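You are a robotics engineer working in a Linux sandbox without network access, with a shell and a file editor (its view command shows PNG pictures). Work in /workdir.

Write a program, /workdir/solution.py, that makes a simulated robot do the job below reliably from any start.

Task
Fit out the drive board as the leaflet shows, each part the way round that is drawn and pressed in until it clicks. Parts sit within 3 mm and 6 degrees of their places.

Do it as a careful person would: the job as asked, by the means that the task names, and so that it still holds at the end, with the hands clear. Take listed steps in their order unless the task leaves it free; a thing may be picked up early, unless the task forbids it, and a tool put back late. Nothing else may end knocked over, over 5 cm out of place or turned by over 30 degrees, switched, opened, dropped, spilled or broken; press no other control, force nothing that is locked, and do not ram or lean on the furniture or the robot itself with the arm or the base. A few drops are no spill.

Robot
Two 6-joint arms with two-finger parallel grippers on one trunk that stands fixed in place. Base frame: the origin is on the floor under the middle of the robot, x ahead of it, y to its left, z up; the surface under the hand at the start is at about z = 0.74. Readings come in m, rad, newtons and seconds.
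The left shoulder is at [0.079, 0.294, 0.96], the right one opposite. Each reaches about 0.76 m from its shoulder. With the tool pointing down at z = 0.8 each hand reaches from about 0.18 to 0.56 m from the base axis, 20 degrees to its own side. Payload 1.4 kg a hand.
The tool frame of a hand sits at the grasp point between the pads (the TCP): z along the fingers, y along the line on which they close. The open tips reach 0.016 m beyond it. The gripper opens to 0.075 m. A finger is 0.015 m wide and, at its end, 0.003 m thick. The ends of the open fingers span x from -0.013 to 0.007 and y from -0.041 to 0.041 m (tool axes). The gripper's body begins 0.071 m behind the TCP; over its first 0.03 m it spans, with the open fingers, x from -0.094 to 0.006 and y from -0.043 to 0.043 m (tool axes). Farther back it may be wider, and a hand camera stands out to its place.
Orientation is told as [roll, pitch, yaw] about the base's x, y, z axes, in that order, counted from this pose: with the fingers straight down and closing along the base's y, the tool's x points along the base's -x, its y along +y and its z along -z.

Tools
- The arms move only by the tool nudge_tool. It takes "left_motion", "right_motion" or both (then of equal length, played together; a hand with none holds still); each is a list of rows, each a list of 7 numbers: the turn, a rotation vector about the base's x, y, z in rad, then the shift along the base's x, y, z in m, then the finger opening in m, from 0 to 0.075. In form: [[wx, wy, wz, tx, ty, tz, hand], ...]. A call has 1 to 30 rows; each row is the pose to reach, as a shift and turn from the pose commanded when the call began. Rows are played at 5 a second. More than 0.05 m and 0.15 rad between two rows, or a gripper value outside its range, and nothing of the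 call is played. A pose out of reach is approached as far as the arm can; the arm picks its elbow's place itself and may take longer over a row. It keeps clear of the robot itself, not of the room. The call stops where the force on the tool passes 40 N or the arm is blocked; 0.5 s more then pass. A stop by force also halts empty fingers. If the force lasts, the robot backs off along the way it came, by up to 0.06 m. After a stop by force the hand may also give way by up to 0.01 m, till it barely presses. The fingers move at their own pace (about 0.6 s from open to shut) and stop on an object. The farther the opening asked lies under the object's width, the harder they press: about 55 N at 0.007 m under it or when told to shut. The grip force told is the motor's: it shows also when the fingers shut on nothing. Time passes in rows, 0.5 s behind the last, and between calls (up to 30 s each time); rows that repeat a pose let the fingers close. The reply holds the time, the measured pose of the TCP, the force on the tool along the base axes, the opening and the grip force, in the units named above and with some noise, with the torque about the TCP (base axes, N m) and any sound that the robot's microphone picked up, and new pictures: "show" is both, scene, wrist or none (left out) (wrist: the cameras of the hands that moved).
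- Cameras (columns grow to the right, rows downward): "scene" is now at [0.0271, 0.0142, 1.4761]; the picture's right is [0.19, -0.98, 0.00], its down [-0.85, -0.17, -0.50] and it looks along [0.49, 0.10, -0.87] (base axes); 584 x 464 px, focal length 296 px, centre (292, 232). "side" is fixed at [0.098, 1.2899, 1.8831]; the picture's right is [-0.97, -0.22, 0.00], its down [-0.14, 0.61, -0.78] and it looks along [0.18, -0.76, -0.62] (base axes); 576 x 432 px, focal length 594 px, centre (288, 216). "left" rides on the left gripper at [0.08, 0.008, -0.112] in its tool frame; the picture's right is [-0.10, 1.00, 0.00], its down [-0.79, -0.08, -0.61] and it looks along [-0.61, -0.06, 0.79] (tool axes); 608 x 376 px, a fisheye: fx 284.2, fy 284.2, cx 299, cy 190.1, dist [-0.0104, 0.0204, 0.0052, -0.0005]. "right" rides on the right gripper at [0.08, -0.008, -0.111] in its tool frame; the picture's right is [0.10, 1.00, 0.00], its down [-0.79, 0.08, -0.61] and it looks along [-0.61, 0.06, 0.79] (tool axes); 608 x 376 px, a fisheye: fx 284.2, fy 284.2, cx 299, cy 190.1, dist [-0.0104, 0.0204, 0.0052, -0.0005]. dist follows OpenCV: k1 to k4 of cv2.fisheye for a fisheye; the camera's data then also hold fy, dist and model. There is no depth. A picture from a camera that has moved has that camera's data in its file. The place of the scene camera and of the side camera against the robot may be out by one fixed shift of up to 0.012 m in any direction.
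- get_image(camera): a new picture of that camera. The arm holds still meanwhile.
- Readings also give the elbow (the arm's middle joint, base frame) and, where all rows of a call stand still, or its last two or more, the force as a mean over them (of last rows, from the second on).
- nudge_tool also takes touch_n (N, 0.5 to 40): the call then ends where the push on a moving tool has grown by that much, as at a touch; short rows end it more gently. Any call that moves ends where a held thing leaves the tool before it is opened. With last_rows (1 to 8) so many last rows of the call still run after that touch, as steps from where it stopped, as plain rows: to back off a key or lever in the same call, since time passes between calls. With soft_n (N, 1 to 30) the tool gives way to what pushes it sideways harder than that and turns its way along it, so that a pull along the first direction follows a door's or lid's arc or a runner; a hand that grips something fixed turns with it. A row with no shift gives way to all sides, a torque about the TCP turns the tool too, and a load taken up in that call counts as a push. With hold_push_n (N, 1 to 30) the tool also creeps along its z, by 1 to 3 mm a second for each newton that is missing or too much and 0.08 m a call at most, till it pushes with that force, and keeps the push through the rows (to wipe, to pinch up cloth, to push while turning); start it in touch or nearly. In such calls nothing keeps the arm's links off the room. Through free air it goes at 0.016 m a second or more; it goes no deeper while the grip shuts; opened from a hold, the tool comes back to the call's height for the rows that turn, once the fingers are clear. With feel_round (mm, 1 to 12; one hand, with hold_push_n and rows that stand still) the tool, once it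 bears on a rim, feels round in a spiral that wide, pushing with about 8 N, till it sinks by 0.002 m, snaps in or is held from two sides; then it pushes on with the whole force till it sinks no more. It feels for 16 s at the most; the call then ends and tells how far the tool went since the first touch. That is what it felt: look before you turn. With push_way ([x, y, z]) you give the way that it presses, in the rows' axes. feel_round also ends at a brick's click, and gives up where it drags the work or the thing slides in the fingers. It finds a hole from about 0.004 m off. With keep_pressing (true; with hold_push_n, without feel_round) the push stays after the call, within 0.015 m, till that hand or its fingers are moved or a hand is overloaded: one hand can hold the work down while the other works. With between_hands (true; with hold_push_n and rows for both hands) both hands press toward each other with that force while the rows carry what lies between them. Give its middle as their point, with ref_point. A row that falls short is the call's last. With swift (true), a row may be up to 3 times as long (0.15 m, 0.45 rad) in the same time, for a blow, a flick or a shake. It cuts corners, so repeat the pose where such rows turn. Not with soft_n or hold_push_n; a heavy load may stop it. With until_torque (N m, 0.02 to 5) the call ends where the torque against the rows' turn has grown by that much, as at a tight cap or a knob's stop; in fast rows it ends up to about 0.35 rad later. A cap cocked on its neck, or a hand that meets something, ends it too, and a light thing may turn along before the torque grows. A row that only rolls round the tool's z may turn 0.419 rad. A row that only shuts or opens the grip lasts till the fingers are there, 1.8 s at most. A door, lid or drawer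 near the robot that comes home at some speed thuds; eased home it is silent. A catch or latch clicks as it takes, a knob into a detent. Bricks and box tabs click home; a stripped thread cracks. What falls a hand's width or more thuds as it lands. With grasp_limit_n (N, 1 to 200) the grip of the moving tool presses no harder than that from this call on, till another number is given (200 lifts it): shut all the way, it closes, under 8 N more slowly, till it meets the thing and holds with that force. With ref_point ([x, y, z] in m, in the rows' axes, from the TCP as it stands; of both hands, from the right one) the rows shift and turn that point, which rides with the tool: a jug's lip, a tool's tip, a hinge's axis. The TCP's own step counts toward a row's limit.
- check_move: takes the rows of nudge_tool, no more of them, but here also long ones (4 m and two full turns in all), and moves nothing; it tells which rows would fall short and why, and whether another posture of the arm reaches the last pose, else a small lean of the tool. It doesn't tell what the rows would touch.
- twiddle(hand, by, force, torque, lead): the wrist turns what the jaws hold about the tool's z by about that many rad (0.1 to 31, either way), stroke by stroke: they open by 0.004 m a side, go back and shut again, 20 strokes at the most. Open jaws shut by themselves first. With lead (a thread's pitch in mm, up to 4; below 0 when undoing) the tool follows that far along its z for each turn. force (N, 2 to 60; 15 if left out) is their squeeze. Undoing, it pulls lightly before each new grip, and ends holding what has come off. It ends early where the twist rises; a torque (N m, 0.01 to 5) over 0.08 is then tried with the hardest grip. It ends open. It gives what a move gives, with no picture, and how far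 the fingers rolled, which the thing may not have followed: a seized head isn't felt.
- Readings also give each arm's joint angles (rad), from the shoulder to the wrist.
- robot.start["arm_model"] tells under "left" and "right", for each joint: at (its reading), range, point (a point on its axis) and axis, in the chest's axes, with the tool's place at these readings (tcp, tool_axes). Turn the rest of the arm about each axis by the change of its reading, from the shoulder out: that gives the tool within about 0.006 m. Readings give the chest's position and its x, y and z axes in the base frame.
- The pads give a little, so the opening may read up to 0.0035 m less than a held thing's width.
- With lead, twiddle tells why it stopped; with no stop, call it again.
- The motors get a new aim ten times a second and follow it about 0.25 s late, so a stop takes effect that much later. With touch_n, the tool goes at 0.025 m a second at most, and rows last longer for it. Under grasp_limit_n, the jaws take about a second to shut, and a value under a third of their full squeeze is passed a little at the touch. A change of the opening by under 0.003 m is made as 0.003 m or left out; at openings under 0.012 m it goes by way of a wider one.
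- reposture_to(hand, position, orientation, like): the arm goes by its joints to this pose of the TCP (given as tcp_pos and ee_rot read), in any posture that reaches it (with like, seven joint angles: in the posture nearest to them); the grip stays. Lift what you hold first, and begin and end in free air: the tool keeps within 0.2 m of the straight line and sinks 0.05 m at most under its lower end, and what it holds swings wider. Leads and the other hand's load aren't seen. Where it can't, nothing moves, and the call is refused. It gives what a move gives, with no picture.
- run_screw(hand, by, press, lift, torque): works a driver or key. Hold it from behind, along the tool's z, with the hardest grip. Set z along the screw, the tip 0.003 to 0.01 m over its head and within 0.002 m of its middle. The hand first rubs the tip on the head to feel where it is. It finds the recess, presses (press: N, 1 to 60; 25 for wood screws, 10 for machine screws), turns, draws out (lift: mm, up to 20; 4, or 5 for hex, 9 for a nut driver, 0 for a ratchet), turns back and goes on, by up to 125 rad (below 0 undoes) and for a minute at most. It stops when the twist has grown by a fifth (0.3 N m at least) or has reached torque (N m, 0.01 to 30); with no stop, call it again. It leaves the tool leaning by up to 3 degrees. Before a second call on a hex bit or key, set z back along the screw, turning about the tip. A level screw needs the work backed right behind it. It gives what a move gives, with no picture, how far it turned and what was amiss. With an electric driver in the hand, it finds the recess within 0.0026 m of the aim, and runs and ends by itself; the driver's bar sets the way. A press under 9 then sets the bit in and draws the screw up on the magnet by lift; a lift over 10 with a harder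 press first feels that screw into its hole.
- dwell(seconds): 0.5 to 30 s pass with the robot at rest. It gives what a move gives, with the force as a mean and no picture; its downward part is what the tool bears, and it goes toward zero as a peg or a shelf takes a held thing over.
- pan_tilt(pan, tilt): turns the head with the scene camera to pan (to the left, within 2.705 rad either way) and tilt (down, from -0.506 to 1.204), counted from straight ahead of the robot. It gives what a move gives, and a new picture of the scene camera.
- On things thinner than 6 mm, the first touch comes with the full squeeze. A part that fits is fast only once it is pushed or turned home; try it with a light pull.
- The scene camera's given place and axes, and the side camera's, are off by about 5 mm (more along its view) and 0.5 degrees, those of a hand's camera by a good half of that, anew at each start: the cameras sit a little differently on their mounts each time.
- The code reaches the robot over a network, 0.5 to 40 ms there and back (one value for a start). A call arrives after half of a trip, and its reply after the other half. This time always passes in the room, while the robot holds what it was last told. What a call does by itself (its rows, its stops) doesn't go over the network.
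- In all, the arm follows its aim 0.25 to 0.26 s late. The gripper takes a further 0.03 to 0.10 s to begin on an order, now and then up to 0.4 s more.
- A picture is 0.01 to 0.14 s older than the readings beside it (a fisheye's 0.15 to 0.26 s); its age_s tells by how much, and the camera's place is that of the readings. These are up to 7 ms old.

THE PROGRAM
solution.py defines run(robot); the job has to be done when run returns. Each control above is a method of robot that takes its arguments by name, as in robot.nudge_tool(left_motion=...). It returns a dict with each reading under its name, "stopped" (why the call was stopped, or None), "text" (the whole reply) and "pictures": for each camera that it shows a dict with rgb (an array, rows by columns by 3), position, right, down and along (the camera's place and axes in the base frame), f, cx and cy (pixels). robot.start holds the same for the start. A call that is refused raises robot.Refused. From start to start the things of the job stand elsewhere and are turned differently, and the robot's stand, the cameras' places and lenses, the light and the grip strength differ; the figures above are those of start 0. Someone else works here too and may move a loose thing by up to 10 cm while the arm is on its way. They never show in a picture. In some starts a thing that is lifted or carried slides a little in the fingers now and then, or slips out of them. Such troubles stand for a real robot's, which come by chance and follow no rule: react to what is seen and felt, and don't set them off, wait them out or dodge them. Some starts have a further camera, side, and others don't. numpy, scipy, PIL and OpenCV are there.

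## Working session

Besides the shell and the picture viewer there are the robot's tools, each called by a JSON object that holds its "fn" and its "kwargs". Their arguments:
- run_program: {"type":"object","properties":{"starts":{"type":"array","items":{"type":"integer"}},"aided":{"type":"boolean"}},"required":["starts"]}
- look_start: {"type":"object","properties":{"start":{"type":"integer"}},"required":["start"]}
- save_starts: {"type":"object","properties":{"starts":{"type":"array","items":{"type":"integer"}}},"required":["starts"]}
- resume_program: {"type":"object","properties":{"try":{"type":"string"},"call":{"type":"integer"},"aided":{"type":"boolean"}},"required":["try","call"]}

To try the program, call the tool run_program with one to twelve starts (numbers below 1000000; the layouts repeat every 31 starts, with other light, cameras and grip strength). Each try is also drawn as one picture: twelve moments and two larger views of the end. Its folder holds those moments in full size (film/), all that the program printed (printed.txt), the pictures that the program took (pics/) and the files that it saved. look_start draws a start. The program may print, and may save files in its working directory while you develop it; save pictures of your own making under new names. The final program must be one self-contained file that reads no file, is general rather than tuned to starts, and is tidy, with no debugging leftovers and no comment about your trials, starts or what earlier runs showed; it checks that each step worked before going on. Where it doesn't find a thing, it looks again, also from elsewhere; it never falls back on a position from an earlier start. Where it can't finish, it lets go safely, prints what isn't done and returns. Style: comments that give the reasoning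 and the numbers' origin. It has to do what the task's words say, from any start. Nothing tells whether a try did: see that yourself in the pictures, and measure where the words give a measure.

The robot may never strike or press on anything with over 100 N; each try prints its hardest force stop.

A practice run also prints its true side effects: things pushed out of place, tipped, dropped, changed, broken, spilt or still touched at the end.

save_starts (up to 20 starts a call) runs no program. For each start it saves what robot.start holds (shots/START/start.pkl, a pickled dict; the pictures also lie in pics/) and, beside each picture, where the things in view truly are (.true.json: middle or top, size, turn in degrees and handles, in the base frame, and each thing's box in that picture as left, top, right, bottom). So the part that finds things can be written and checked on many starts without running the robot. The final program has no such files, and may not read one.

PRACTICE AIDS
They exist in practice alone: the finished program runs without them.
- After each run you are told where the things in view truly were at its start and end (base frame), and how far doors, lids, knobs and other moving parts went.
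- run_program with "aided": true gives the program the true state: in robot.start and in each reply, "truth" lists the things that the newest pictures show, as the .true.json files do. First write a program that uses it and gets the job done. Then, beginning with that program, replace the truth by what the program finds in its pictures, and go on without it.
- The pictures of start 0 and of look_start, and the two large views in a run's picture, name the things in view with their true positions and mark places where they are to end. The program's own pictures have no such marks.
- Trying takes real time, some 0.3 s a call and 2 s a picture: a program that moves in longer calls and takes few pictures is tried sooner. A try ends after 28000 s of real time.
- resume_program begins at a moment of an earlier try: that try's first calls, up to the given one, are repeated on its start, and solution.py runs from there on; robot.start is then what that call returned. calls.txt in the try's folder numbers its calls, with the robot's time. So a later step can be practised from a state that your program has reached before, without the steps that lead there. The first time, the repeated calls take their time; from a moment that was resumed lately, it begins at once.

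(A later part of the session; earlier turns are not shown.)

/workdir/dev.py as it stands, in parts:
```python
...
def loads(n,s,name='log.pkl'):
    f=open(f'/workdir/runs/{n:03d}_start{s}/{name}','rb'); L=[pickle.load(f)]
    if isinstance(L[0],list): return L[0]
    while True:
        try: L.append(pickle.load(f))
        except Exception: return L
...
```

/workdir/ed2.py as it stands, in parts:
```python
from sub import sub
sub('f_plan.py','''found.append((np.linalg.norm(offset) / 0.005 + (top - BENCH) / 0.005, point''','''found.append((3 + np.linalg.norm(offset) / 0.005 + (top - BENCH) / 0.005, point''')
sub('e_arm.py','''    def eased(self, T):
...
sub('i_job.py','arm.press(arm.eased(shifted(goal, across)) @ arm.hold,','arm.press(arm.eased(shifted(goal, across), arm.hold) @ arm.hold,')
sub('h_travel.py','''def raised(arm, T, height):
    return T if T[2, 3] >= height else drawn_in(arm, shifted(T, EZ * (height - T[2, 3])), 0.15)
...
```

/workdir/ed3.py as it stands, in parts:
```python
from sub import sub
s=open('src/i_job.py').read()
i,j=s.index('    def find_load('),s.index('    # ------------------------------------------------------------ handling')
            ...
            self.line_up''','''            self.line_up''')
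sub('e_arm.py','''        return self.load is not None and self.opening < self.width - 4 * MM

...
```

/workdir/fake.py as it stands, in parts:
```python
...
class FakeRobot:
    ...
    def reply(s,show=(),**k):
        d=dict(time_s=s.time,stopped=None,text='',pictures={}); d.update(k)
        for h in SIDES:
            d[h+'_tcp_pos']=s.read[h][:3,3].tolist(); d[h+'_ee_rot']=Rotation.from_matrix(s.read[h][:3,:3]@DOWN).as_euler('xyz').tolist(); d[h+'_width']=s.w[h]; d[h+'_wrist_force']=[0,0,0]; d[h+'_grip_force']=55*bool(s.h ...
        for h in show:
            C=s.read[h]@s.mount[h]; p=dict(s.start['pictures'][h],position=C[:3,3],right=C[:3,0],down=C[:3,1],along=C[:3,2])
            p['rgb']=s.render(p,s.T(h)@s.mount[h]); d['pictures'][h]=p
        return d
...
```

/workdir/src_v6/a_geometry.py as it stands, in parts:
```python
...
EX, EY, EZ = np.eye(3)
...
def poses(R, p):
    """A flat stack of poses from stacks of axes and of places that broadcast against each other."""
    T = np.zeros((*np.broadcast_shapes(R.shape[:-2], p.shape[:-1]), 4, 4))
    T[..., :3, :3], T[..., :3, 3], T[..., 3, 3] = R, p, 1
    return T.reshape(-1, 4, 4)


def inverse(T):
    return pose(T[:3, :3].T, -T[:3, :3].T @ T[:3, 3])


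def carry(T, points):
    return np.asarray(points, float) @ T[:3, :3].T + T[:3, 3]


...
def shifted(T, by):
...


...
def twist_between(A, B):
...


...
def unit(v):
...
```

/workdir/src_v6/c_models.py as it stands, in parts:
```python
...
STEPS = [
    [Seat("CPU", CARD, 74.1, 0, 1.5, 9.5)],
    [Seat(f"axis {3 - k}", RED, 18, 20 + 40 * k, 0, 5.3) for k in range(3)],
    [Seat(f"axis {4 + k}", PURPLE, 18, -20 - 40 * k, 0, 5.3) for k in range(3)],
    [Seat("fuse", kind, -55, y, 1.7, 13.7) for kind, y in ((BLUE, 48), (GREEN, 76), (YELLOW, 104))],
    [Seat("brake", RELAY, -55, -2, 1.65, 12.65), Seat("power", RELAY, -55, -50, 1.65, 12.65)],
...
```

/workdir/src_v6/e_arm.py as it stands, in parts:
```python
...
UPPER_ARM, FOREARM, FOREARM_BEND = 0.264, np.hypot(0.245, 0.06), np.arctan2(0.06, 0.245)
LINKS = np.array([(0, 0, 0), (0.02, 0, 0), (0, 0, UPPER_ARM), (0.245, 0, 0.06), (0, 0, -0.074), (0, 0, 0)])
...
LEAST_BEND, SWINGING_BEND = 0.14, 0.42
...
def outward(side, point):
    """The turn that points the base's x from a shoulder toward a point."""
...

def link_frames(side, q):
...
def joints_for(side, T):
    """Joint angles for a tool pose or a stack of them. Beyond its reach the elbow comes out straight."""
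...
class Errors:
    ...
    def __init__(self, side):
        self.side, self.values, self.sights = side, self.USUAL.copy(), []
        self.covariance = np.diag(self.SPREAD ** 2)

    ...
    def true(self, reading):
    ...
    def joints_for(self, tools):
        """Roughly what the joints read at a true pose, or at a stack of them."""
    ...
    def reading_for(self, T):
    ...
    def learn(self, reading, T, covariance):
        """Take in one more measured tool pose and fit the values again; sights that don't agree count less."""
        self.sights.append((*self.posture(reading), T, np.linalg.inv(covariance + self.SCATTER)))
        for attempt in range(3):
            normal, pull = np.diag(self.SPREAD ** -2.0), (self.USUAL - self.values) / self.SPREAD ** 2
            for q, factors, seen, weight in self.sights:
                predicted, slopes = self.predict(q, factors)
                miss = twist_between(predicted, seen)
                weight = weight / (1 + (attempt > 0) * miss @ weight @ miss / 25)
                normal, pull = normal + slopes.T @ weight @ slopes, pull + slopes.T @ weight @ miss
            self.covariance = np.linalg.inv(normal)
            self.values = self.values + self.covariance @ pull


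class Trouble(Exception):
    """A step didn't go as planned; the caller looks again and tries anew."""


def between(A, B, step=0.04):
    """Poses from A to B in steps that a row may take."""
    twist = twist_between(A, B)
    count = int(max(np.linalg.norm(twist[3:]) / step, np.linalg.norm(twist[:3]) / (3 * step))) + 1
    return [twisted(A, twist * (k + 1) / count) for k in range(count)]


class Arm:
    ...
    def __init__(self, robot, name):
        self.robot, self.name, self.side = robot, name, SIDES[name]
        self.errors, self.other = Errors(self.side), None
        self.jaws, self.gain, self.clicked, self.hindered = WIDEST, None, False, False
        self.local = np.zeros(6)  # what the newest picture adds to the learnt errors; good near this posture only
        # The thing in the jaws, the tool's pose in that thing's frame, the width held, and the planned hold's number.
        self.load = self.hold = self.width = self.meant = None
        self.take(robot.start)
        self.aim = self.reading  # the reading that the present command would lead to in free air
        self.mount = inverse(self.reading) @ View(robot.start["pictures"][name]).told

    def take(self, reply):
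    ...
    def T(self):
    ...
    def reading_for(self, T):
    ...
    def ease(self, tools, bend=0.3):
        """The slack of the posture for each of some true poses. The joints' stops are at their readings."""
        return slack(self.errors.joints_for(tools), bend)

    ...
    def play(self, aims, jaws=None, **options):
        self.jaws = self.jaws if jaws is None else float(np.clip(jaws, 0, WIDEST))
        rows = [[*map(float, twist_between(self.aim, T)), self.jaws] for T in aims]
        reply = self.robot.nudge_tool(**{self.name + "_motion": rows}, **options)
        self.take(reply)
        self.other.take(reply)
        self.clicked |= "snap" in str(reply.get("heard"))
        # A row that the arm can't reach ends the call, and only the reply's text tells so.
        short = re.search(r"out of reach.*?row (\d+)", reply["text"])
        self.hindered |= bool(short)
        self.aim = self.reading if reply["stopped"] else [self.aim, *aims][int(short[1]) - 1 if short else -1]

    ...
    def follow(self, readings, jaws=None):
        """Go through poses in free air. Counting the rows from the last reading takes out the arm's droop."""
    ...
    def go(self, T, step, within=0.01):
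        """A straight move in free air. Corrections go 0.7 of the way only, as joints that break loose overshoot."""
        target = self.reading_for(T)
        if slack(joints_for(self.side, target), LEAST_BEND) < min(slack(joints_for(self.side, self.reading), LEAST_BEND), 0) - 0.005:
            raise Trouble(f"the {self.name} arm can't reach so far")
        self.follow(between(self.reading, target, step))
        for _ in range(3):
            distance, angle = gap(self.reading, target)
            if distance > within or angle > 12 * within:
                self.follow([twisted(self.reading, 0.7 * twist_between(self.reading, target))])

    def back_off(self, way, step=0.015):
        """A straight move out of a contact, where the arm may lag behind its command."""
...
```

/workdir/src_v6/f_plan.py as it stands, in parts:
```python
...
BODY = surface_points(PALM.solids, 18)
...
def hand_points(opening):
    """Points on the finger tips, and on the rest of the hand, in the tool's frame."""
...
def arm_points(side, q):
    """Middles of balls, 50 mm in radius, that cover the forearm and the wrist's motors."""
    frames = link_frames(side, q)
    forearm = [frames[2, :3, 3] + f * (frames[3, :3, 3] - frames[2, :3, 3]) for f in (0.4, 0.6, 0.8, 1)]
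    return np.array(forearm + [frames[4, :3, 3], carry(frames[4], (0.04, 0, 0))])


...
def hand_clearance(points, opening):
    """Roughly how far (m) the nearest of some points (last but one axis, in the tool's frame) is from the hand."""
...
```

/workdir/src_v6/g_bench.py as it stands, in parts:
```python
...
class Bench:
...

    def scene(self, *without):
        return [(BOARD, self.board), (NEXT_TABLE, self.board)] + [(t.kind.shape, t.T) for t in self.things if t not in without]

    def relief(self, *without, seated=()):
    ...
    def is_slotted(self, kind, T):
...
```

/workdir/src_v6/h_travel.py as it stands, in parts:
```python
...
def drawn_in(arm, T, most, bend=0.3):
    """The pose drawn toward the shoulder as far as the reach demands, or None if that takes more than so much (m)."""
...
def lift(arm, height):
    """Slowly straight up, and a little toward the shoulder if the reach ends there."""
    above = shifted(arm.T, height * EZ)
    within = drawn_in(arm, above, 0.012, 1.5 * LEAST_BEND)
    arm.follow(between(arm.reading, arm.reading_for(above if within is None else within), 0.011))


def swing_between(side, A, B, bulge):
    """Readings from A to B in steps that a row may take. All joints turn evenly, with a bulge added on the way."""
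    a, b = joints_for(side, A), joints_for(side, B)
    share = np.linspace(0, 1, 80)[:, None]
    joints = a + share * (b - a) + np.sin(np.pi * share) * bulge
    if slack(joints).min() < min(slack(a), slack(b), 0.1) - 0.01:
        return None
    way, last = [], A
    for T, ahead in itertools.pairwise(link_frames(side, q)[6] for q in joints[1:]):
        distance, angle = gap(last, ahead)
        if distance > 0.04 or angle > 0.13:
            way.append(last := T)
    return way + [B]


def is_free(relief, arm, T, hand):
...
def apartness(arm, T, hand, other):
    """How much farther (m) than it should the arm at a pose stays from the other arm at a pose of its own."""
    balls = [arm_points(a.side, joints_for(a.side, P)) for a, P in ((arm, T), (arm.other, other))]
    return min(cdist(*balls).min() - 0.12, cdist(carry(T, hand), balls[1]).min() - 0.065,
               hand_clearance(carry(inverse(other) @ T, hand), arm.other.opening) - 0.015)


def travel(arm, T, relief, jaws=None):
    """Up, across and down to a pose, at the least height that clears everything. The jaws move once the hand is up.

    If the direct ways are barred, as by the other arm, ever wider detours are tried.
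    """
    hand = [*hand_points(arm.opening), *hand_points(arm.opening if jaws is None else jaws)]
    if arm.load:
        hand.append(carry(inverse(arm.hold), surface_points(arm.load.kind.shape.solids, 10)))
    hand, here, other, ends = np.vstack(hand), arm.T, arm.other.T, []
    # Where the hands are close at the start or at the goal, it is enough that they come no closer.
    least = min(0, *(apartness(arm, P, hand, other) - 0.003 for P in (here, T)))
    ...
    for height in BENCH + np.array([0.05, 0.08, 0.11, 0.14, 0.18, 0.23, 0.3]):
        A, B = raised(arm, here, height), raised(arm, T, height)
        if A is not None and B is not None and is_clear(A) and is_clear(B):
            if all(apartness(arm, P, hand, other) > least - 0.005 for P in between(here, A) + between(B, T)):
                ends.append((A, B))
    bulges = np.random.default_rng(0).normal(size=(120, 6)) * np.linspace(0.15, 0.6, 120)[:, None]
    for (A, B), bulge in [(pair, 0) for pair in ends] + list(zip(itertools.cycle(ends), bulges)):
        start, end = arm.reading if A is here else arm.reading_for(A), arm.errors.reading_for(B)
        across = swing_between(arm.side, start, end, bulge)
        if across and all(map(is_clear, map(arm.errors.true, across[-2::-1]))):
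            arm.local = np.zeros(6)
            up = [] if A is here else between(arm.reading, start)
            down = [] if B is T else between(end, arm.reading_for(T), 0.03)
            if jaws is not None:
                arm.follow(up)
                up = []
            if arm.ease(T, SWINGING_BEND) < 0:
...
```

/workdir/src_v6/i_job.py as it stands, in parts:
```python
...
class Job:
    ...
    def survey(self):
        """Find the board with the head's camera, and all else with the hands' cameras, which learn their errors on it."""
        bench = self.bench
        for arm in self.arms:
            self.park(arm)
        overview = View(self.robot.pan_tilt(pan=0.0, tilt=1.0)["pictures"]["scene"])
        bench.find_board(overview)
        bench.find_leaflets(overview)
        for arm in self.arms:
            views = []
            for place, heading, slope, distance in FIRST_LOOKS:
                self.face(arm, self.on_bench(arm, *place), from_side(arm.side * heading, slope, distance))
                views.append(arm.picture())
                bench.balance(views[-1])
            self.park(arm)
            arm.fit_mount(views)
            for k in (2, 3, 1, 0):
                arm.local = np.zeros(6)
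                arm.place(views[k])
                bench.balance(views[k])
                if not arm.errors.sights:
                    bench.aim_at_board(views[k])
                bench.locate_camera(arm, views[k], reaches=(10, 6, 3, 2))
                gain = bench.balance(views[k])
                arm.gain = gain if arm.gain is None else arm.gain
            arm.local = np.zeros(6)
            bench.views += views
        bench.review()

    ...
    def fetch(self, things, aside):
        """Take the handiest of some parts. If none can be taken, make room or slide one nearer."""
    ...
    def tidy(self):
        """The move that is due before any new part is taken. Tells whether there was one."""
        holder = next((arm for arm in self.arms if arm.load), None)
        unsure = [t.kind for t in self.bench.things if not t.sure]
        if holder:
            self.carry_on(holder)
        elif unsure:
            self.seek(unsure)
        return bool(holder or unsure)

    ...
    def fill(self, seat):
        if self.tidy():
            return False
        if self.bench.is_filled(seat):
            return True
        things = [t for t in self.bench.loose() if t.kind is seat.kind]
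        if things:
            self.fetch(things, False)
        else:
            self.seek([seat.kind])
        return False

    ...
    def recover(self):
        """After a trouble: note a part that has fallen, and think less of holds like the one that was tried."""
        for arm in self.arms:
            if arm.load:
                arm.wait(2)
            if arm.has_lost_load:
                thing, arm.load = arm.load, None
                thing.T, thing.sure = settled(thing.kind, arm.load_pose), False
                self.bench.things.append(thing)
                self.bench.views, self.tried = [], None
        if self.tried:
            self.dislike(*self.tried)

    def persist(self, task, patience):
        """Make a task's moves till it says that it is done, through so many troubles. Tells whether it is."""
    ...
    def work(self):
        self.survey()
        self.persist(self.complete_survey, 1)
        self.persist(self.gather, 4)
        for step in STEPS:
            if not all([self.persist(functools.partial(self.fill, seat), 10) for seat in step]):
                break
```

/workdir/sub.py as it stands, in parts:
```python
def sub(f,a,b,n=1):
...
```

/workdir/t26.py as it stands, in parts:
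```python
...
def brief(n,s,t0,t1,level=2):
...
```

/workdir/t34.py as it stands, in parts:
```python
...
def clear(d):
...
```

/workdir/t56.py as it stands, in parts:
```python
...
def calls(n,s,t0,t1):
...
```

```bash
cd /workdir && python3 - <<'EOF'
from sub import sub
# true wrist stop
sub('e_arm.py','''        self.side, self.values, self.sights = side, self.USUAL.copy(), []
''','''        self.side, self.values, self.sights, self.pitch = side, self.USUAL.copy(), [], 0
''')
sub('e_arm.py','''            self.values = self.values + self.covariance @ pull

''','''            self.values = self.values + self.covariance @ pull
        upright = link_frames(self.side, np.array([0, 0.9, 1.1, np.pi - 2, 0, 0]))[6]
        self.pitch = twist_between(upright, self.true(upright))[1]

    def slack(self, q, bend):
        """The slack at some joint readings, where the wrist's true angle has to stay short of its stop too.

        If the fingers truly point inward by some pitch, the wrist is farther out than it reads, by half of what a turn
        about the TCP would make it. That straightens the elbow, and the wrist has to bend the more for it.
        """
        excess = self.pitch * (1 + 0.52 / np.maximum(q[..., 2] - FOREARM_BEND, 0.25))
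        return np.minimum(slack(q, bend), np.pi / 2 - q[..., 3] - excess)

''')
sub('e_arm.py','''        """The slack of the posture for each of some true poses. The joints' stops are at their readings."""
        return slack(self.errors.joints_for(tools), bend)''','''        """The slack of the posture for each of some true poses."""
        return self.errors.slack(self.errors.joints_for(tools), bend)''')
sub('e_arm.py','''        if slack(joints_for(self.side, target), LEAST_BEND) < min(slack(joints_for(self.side, self.reading), LEAST_BEND), 0) - 0.005:
''','''        here, there = (self.errors.slack(joints_for(self.side, P), LEAST_BEND) for P in (self.reading, target))
        if there < min(here, 0) - 0.005:
''')
sub('h_travel.py','''def swing_between(side, A, B, bulge):''','''def swing_between(arm, A, B, bulge):''')
sub('h_travel.py','''    a, b = joints_for(side, A), joints_for(side, B)
''','''    a, b = joints_for(arm.side, A), joints_for(arm.side, B)
''')
sub('h_travel.py','''    if slack(joints).min() < min(slack(a), slack(b), 0.1) - 0.01:
''','''    ease = arm.errors.slack(joints, 0.3)
    if ease.min() < min(ease[0], ease[-1], 0.1) - 0.01:
''')
sub('h_travel.py','link_frames(side, q)[6] for q in joints[1:]','link_frames(arm.side, q)[6] for q in joints[1:]')
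sub('h_travel.py','swing_between(arm.side, start','swing_between(arm, start')
sub('h_travel.py','''    """Slowly straight up, and a little toward the shoulder if the reach ends there."""
    above = shifted(arm.T, height * EZ)
    within = drawn_in(arm, above, 0.012, 1.5 * LEAST_BEND)
    arm.follow(between(arm.reading, arm.reading_for(above if within is None else within), 0.011))
''','''    """Slowly straight up. Where the reach ends, the way curves toward the shoulder as the tips come clear."""
    way = []
    for rise in np.linspace(0, height, 5)[1:]:
        above, most = shifted(arm.T, rise * EZ), rise ** 2 / 0.07
        within = drawn_in(arm, above, most, 1.5 * LEAST_BEND)
        way.append(shifted(above, -most * outward(arm.side, above[:3, 3])[:, 0]) if within is None else within)
    arm.follow([arm.reading_for(T) for T in way])
''')
# the other arm
sub('f_plan.py','''    """Middles of balls, 50 mm in radius, that cover the forearm and the wrist's motors."""
    frames = link_frames(side, q)
    forearm = [frames[2, :3, 3] + f * (frames[3, :3, 3] - frames[2, :3, 3]) for f in (0.4, 0.6, 0.8, 1)]
    return np.array(forearm + [frames[4, :3, 3], carry(frames[4], (0.04, 0, 0))])
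''','''    """Middles of balls, 50 mm in radius, that cover the arm from its upper half to the wrist's motors."""
    frames = link_frames(side, q)
    return np.vstack([carry(frames[1], np.outer((0.5, 0.75, 1), LINKS[2])), carry(frames[2], (0.05, 0, 0.05)),
                      carry(frames[2], np.outer((0.4, 0.6, 0.8, 1), LINKS[3])), carry(frames[4], [(0, 0, 0), (0.04, 0, 0)])])
''')
sub('h_travel.py','''    return min(cdist(*balls).min() - 0.12, cdist(carry(T, hand), balls[1]).min() - 0.065,
               hand_clearance(carry(inverse(other) @ T, hand), arm.other.opening) - 0.015)

''','''    return min(cdist(*balls).min() - 0.12, cdist(carry(T, hand), balls[1]).min() - 0.065,
               cdist(carry(other, BODY), balls[0]).min() - 0.065,
               hand_clearance(carry(inverse(other) @ T, hand), arm.other.opening) - 0.015)


def step_aside(arm, relief):
    """The step of 0.04 m that takes an arm farthest from the other one."""
    hand = np.vstack(hand_points(arm.opening))
    steps = [shifted(arm.T, 0.04 * unit(np.array(way))) for way in itertools.product((-1, 0, 1), repeat=3) if any(way)]
    steps = [T for T in steps if arm.ease(T) > 0 and is_free(relief, arm, T, hand)]
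    if steps:
        arm.back_off(max(steps, key=lambda T: apartness(arm, T, hand, arm.other.T))[:3, 3] - arm.T[:3, 3])

''')
sub('i_job.py','''        """After a trouble: note a part that has fallen, and think less of holds like the one that was tried."""
        for arm in self.arms:
''','''        """After a trouble: part arms that hinder each other, note what has fallen, and distrust the hold that was tried."""
        if "other arm" in self.arms[0].reply["text"]:
            for arm in 2 * self.arms:
                step_aside(arm, self.bench.relief())
        for arm in self.arms:
''')
# pop
sub('e_arm.py','''        self.local = np.zeros(6)  # what''','''        self.popped = None  # where the tool was when a part was heard to jump out of its socket
        self.local = np.zeros(6)  # what''')
sub('e_arm.py','''        self.take(reply)
        self.other.take(reply)
''','''        if "pop" in str(reply.get("heard")):
            self.popped = self.T[:3, 3]
        self.take(reply)
        self.other.take(reply)
''')
sub('i_job.py','''        holder = next((arm for arm in self.arms if arm.load), None)
        unsure =''','''        for arm in self.arms:
            if arm.popped is not None:
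                self.bench.unseat(arm.popped)
                arm.popped = None
        holder = next((arm for arm in self.arms if arm.load), None)
        unsure =''')
sub('g_bench.py','''    def scene(self, *without):''','''    def unseat(self, point):
        """The seated part nearest to a point has come out, and has to be found again."""
        for thing in sorted((t for t in self.things if t.seat), key=lambda t: np.linalg.norm(t.middle - point))[:1]:
            thing.seat, thing.sure, self.views = None, False, []

    def scene(self, *without):''')
sub('i_job.py','''        if things:
            self.fetch(things, False)''','''        if things:
            # One that stands loose in a socket has to go first, since it bars that socket.
            self.fetch([t for t in things if self.bench.is_slotted(t.kind, t.T)] or things, False)''')
sub('i_job.py','''        for step in STEPS:
            if not all([self.persist(functools.partial(self.fill, seat), 10) for seat in step]):
                break''','''        # Each round takes in one more step, and so puts back any earlier part that has come out before it goes on.
        for count in range(1, len(STEPS) + 2):
            if not all([self.persist(functools.partial(self.fill, seat), 10) for step in STEPS[:count] for seat in step]):
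                break''')
EOF
grep -n "def unit" -A3 src/a_geometry.py; grep -n "def carry" -A4 src/a_geometry.py; grep -n "^STEPS" -B12 -A3 src/c_models.py; python3 - <<'EOF'
import os; os.chdir('/workdir')
from t56 import *
import collections
c=collections.Counter()
for f in sorted(glob.glob('runs/01[5-8]_start*/log.pkl')):
    n,s=map(int,re.findall(r'\d+',f)[:2])
    for e in loads(n,s):
        if e[0]!='note' and e[2].get('heard'): c[str(e[2]['heard'])]+=1
print(c)
brief(18,77,925,975); calls(18,77,950,962)
EOF
```

```text
86:def unit(v):
87-    return v / (np.linalg.norm(v, axis=-1, keepdims=True) + 1e-12)
88-
89-
48:def carry(T, points):
49-    return np.asarray(points, float) @ T[:3, :3].T + T[:3, 3]
50-
51-
52:def carry_all(stack, points):
53-    stack = np.float32(stack)
54-    return np.float32(points) @ stack[:, :3, :3].transpose(0, 2, 1) + stack[:, None, :3, 3]
55-
56-
110-            + [box(150, about(y, 3), (0, 28), "red") for y in (-48.5, 48.5)]
111-            + [box(about(x, 3), 94, (0, 28), "red") for x in (-73.5, 73.5)], either_way=True)
112-
113-
114-class Seat:
115-    """A place on the board: the kind that goes there, its pose when home, and how deep the socket is."""
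116-
117-    def __init__(self, name, kind, x, y, z, mouth):
118-        self.name, self.kind, self.T, self.depth = name, kind, pose(p=np.array([x, y, z]) * MM), (mouth - z) * MM
119-
120-
121-# The leaflet's steps 2 to 7. Within a step, the places farthest from the side that the hand comes from are first.
122:STEPS = [
123-    [Seat("CPU", CARD, 74.1, 0, 1.5, 9.5)],
124-    [Seat(f"axis {3 - k}", RED, 18, 20 + 40 * k, 0, 5.3) for k in range(3)],
125-    [Seat(f"axis {4 + k}", PURPLE, 18, -20 - 40 * k, 0, 5.3) for k in range(3)],
Counter({'snap': 291, 'pop': 2, 'thud': 1})
t926 plug power left lean 6 az 0 close [0. 1. 0.] at [442.  11. 810.]
  watcher True eye [  14. -290.   94.] lean 50 az 90 close [-1. -0.  0.] at [ 451. -145.  865.]
  t941 held2 [ 1.3  0.5  0.1 -2.9  0.5  1.7] 0.73 w27.0
  t946 held2 [ 0.3  0.3  0.  -0.2  0.2 -0.2] 0.63 w27.0
  t951 held2 [ 0.3  0.2  0.2 -0.3  0.2 -0.1] 0.56 w27.0
  lined [ 0.1 -0.   0.1  0.4  0.6 -0.7] looks 7
  !! t956 left stopped in row 2 (left hand): the force on the tool passed its limit at 40 N (the readings heard None
  press True from [-0.  -0.1  0.1  0.6  0.7  9.4]
  let go at [ 0.1 -0.  -0.2 -0.2  0.5  0.1]
  t964 refit [-0.1 -0.2 -0.2  0.5 -0.1 -0. ] 0.90 local [ 0.1 -0.1 -0.  -0.3  0.1 -0.8]
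t964 take loop jumper left cost 3.7  at [363. 193. 747.]
  t973 refit [ 0.  -0.   0.2  0.7 -0.3 -0.8] 0.91 local [-0.1  0.  -0.2  0.9 -0.8 -0.3]
950.6 r 1 [0. 0. 0. 0. 0. 0.] [ 455. -144.  863.] [-0.3, 0.7, 0.1] 0.075 [ 0.14  0.59  1.64  0.8   0.71 -1.39]  
951.8 l 1 [-0. -0. -0. -1. -1.  0.] [448.  10. 823.] [9.6, -6.2, -1.4] 0.027 [0.6  1.01 0.94 1.08 1.59 0.6 ]  
952.5 l 1 [-0. -0.  0. -0.  0. -0.] [447.  11. 822.] [6.3, -4.3, -1.0] 0.027 [0.59 1.   0.95 1.08 1.58 0.6 ]  
953.2 l 1 [ 0. -0. -0.  0. -0.  0.] [448.  10. 822.] [4.8, -3.2, -1.8] 0.027 [0.6  1.   0.95 1.07 1.58 0.6 ]  
953.9 l 1 [-0.  0.  0.  0.  0.  0.] [448.  11. 822.] [0.6, -0.7, -1.7] 0.027 [0.59 1.   0.95 1.07 1.58 0.6 ]  
954.6 l 1 [0. 0. 0. 0. 0. 0.] [448.  11. 822.] [1.1, -0.2, -1.3] 0.027 [0.59 1.   0.95 1.07 1.58 0.6 ]  
955.9 l 2 [ 0.  0.  0.  0.  0. -8.] [448.  11. 819.] [5.2, -3.0, 1.6] 0.027 [0.59 1.   0.97 1.06 1.58 0.6 ] stopped in row 2 (left hand): the force on the tool passed its limit at 40 N (the readings are from after the stop); the commanded pose is now the measured one 
958.0 l 8 [  2.   0.  -0.  -0.   5. -14.] [448.  12. 812.] [3.7, -2.2, 10.1] 0.027 [0.59 1.01 0.98 1.04 1.59 0.6 ]  
959.5 l 5 [  1.  -0.  -0.  -0.   3. -11.] [448.  12. 806.] [-3.9, 2.5, 15.9] 0.027 [0.6  1.03 0.98 1.03 1.59 0.6 ]  snap
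960.4 l 2 [-3.  0.  0. -0. -8. 16.] [448.  10. 809.] [3.7, -2.7, 0.8] 0.027 [0.6  1.02 0.98 1.03 1.58 0.6 ]  
961.7 l 3 [0. 0. 0. 0. 0. 0.] [448.  11. 809.] [-0.3, -0.3, -1.3] 0.035 [0.6  1.02 0.98 1.03 1.59 0.6 ]  
```

```bash
cd /workdir && ls && wc -l src/*.py && cat build.sh fk.sh rec.py dbg.py
```

```text
__pycache__
board.pkl
board2.pkl
build.sh
dbg.py
dev.py
ed1.py
ed2.py
ed3.py
ep
ex1.py
ex2.py
ex3.py
ex4.py
ex5.py
ex6.py
ex7.py
ex8.py
ex9.py
fake.py
fitboard.py
fitfing.py
fitparts.py
fk.sh
kin0.py
lg.py
log.pkl
mont.py
pics
rec.py
runs
sfm.pkl
sfm.py
shots
solution.py
src
src_v1
src_v2
src_v3
src_v4
src_v5
src_v6
start0
sub.py
sweep.py
t.py
t1.py
t10.py
t11.py
t12.py
t13.py
t14.py
t15.py
t16.py
t17.py
t18.py
t19.py
t2.py
t20.py
t21.py
t22.py
t23.py
t24.py
t25.py
t26.py
t27.py
t28.py
t29.py
t3.py
t30.py
t31.py
t32.py
t33.py
t34.py
t35.py
t36.py
t37.py
t38.py
t39.py
t4.py
t40.py
t41.py
t42.py
t43.py
t44.py
t45.py
t46.py
t47.py
t48.py
t49.py
t5.py
t50.py
t51.py
t52.py
t53.py
t54.py
t55.py
t56.py
t57.py
t58.py
t59.py
t6.py
t60.py
t61.py
t62.py
t63.py
t64.py
t65.py
t66.py
t67.py
t68.py
t7.py
t8.py
t9.py
truths.py
v
    89 src/a_geometry.py
    99 src/b_shapes.py
   157 src/c_models.py
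   260 src/d_vision.py
   306 src/e_arm.py
   481 src/f_plan.py
   324 src/g_bench.py
   149 src/h_travel.py
   470 src/i_job.py
    11 src/j_run.py
  2346 total
#!/bin/sh
cd /workdir; cat src/*.py "$@" > solution.py; python3 -m py_compile solution.py
#!/bin/sh
# fk.sh "layout opts" "layout opts"
cd /workdir; cat src/*.py rec.py dbg.py | sed 's/^VERB=\[0\]/VERB=[1]/' > /tmp/fakesol.py
i=0; for a in "$@"; do i=$((i+1)); echo "$a"; done | xargs -P2 -I{} sh -c 'timeout 1500 python3 -u fake.py {} > "/tmp/f_$(echo {} | tr -d " =.").txt" 2>&1'
for a in "$@"; do echo "== $a"; grep -E "FAKE|Trying|Giving|Not done|Error|slide|seek|no click|watcher False|aside|stage|File" "/tmp/f_$(echo $a | tr -d " =.").txt" | cut -c1-150 | head -${N:-22}; done
import pickle,time
LOG=[]; STREAM=open('log.pkl','wb'); TIME_CAP=[1700]
class Cut(BaseException): pass
def keep(e):
    pickle.dump(e,STREAM); STREAM.flush()
    LOG.append(e if e[0]=='note' else (e[0],None,{k:v for k,v in e[2].items() if k not in('pictures','truth')}))
def note(*a): keep(('note',a))
class Recorder:
    def __init__(s,r): s.r=r; s.Refused=r.Refused; s.start=r.start; keep(('start',{},r.start))
    def __getattr__(s,n):
        f=getattr(s.r,n)
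        def g(**k):
            d=f(**k); d['cpu']=time.process_time(); keep((n,k,d))
            if d['time_s']>TIME_CAP[0]: raise Cut()
            return d
        return g
def dump(): STREAM.close()
import traceback
U=np.array([DEG]*3+[MM]*3)
np.set_printoptions(precision=1,suppress=True,linewidth=220)
VERB=[0]
def say(level,*a):
    if level<=VERB[0]: print(*a)
    note('say',' '.join(map(str,a)),level)
def desc(t): return f"lean {np.arccos(np.clip(-t[2,2],-1,1))/DEG:.0f} az {np.arctan2(t[1,2],t[0,2])/DEG:.0f} close {np.round(t[:3,1],1)} at {np.round(t[:3,3]*1000)}"
def wrap(cls,name):
    def deco(f):
        old=getattr(cls,name); setattr(cls,name,lambda *a,**k:f(old,*a,**k))
    return deco
def now(s): return f"t{s.arms[0].reply['time_s']:.0f}"
def logview(s,arm,view,tag=''):
    note('look',tag,arm.name,view.T,arm.mount,view.rgb.mean((0,1))/view.raw.mean((0,1)),arm.load and (arm.load.kind.name,arm.load_pose),s.bench.board,[(t.kind.name,t.T) for t in s.bench.things],arm.other.T,arm.other.load and (arm.other.load.kind.name,arm.other.load_pose),view.at)
@wrap(Arm,'picture')
def _(old,arm):
    v=old(arm); v.at=len(LOG)-1; v.arm=arm
    while LOG[v.at][0]=='note': v.at-=1
    return v
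@wrap(Job,'survey')
def _(old,s):
    rv=Bench.review
    def first(b):
        for v in b.views: logview(s,v.arm,v,'survey')
        Bench.review=rv
        if not globals().get('NO_REVIEW'): rv(b)
    Bench.review=first; old(s)
@wrap(Bench,'search')
def _(old,b,kind,hints):
    r=old(b,kind,hints); n=b.lacks(kind); say(2,'  search',kind.name,n,[round(float(a),2) for a,*_ in r],[np.round(carry(T,kind.middle)*1000) for a,T,_ in r[:n]]); return r
@wrap(Job,'look')
def _(old,s,arm):
    T0=arm.T; view=old(s,arm); logview(s,arm,view)
    say(3,f"  {now(s)} look {arm.name[0]} cam {twist_between(T0,arm.T)/U if view.placed else None}"); return view
@wrap(Job,'find_load')
def _(old,s,arm,earlier=0):
    watched=True; H0=arm.hold; r=old(s,arm,earlier); note('held',arm.name,watched,arm.load.kind.name,arm.T,H0,arm.hold,r)
    say(2 if arm.hold is not H0 else 3,f"  {now(s)} held{'2' if watched else '1'} {twist_between(arm.T@inverse(H0),arm.load_pose)/U} {r:.2f} w{arm.opening*1000:.1f}"); return r
@wrap(Job,'refit')
def _(old,s,arm,thing):
    T=thing.T; sc=old(s,arm,thing); say(2,f'  {now(s)} refit {twist_between(T,thing.T)/U} {sc:.2f} local {arm.local/U}'); note('part',thing.kind.name,thing.T); return sc
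@wrap(Job,'grasp')
def _(old,s,arm,thing,T,number,span):
    try: old(s,arm,thing,T,number,span)
    finally: say(1,f"{now(s)} grasp {arm.name} {desc(arm.T)} w {span*1000:.1f}/{arm.opening*1000:.1f}")
@wrap(Job,'take')
def _(old,s,thing,pick,aside): say(1,f"{now(s)} take {thing.kind.name} {pick.arm.name} cost {pick.cost:.1f} {'aside' if aside else ''} at {np.round(thing.middle*1000)}"); old(s,thing,pick,aside)
@wrap(Job,'set_down')
def _(old,s,arm,T): say(1,f"{now(s)} stage {desc(T@arm.hold)}"); old(s,arm,T)
@wrap(Job,'hand_over')
def _(old,s,arm,*a): say(1,f"{now(s)} pass"); old(s,arm,*a)
@wrap(Job,'slide')
def _(old,s,thing,k): say(0,f"{now(s)} slide {thing.kind.name} at {np.round(thing.middle[:2]*1000)} {k.arm.name} F{k.force} {desc(pose(k.axes,k.way[0]))} by {np.round(k.shift[:2]*1000)}"); old(s,thing,k)
@wrap(Job,'seek')
def _(old,s,kinds): say(0,f"{now(s)} seek {[k.name for k in kinds]}"); old(s,kinds)
@wrap(Job,'post_watcher')
def _(old,s,arm,T):
    r=old(s,arm,T); say(1 if r else 0,f"  watcher {r} eye {np.round(((arm.other.T@arm.other.mount)-T)[:3,3]*1000)} {desc(arm.other.T)}"); return r
@wrap(Job,'plug')
def _(old,s,arm,seat,goal):
    s.goal=goal; say(1,f"{now(s)} plug {seat.name} {arm.name} {desc(goal@arm.hold)}"); old(s,arm,seat,goal)
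@wrap(Job,'line_up')
def _(old,s,arm,goal,*a):
    n=len(LOG); r=old(s,arm,goal,*a); say(1,f"  lined {twist_between(goal,arm.load_pose)/U} looks {sum(e[0]=='note' and e[1][0]=='look' for e in LOG[n:])}"); return r
@wrap(Job,'let_go')
def _(old,s,arm,T,*a):
    say(2,f"  let go at {twist_between(T,arm.load_pose)/U}")
    return old(s,arm,T,*a)
@wrap(Job,'recover')
def _(old,s):
    say(1,f"{now(s)} TROUBLE {traceback.format_exc()[-200:]}"); old(s)
@wrap(Arm,'press')
def _(old,arm,home,point,forces,rocks):
    n=len(LOG); H=arm.reading_for(home); z0=twist_between(H,arm.reading)/U; old(arm,home,point,forces,rocks); txt=f'  press {arm.clicked} from {z0}'
    for e in LOG[n:]:
        if e[0]=='nudge_tool':
            d=e[2]; T=pose(Rotation.from_euler("xyz",d[arm.name+"_ee_rot"]).as_matrix()@DOWN,d[arm.name+'_tcp_pos'])
            txt+=f"\n     {twist_between(H,T)/U} F{np.array(d[arm.name+'_wrist_force'])} {d.get('heard') or ''} {d['stopped'] or ''}"
    say(2,txt)
    if not arm.clicked: say(0,f"t{arm.reply['time_s']:.0f} no click {arm.load.kind.name}")
@wrap(Arm,'play')
def _(old,arm,*a,**k):
    old(arm,*a,**k); d=arm.reply
    if 'out of reach' in d['text']: say(0 if 'meet' in d['text'] else 1,f"  !! t{d['time_s']:.0f} {arm.name} {d['text'][d['text'].index('out of reach')+44:][:60]}")
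    if d['stopped'] or (d.get('heard') and 'snap' not in str(d['heard'])): say(0,f"  !! t{d['time_s']:.0f} {arm.name} {str(d['stopped'])[:90]} heard {d.get('heard')}")
real_run=run
def run(robot):
    try: real_run(Recorder(robot))
    except Cut: print('CUT')
    except Exception: print(traceback.format_exc()[-900:])
    finally: dump(); print(f'cpu {time.process_time():.0f}')
```

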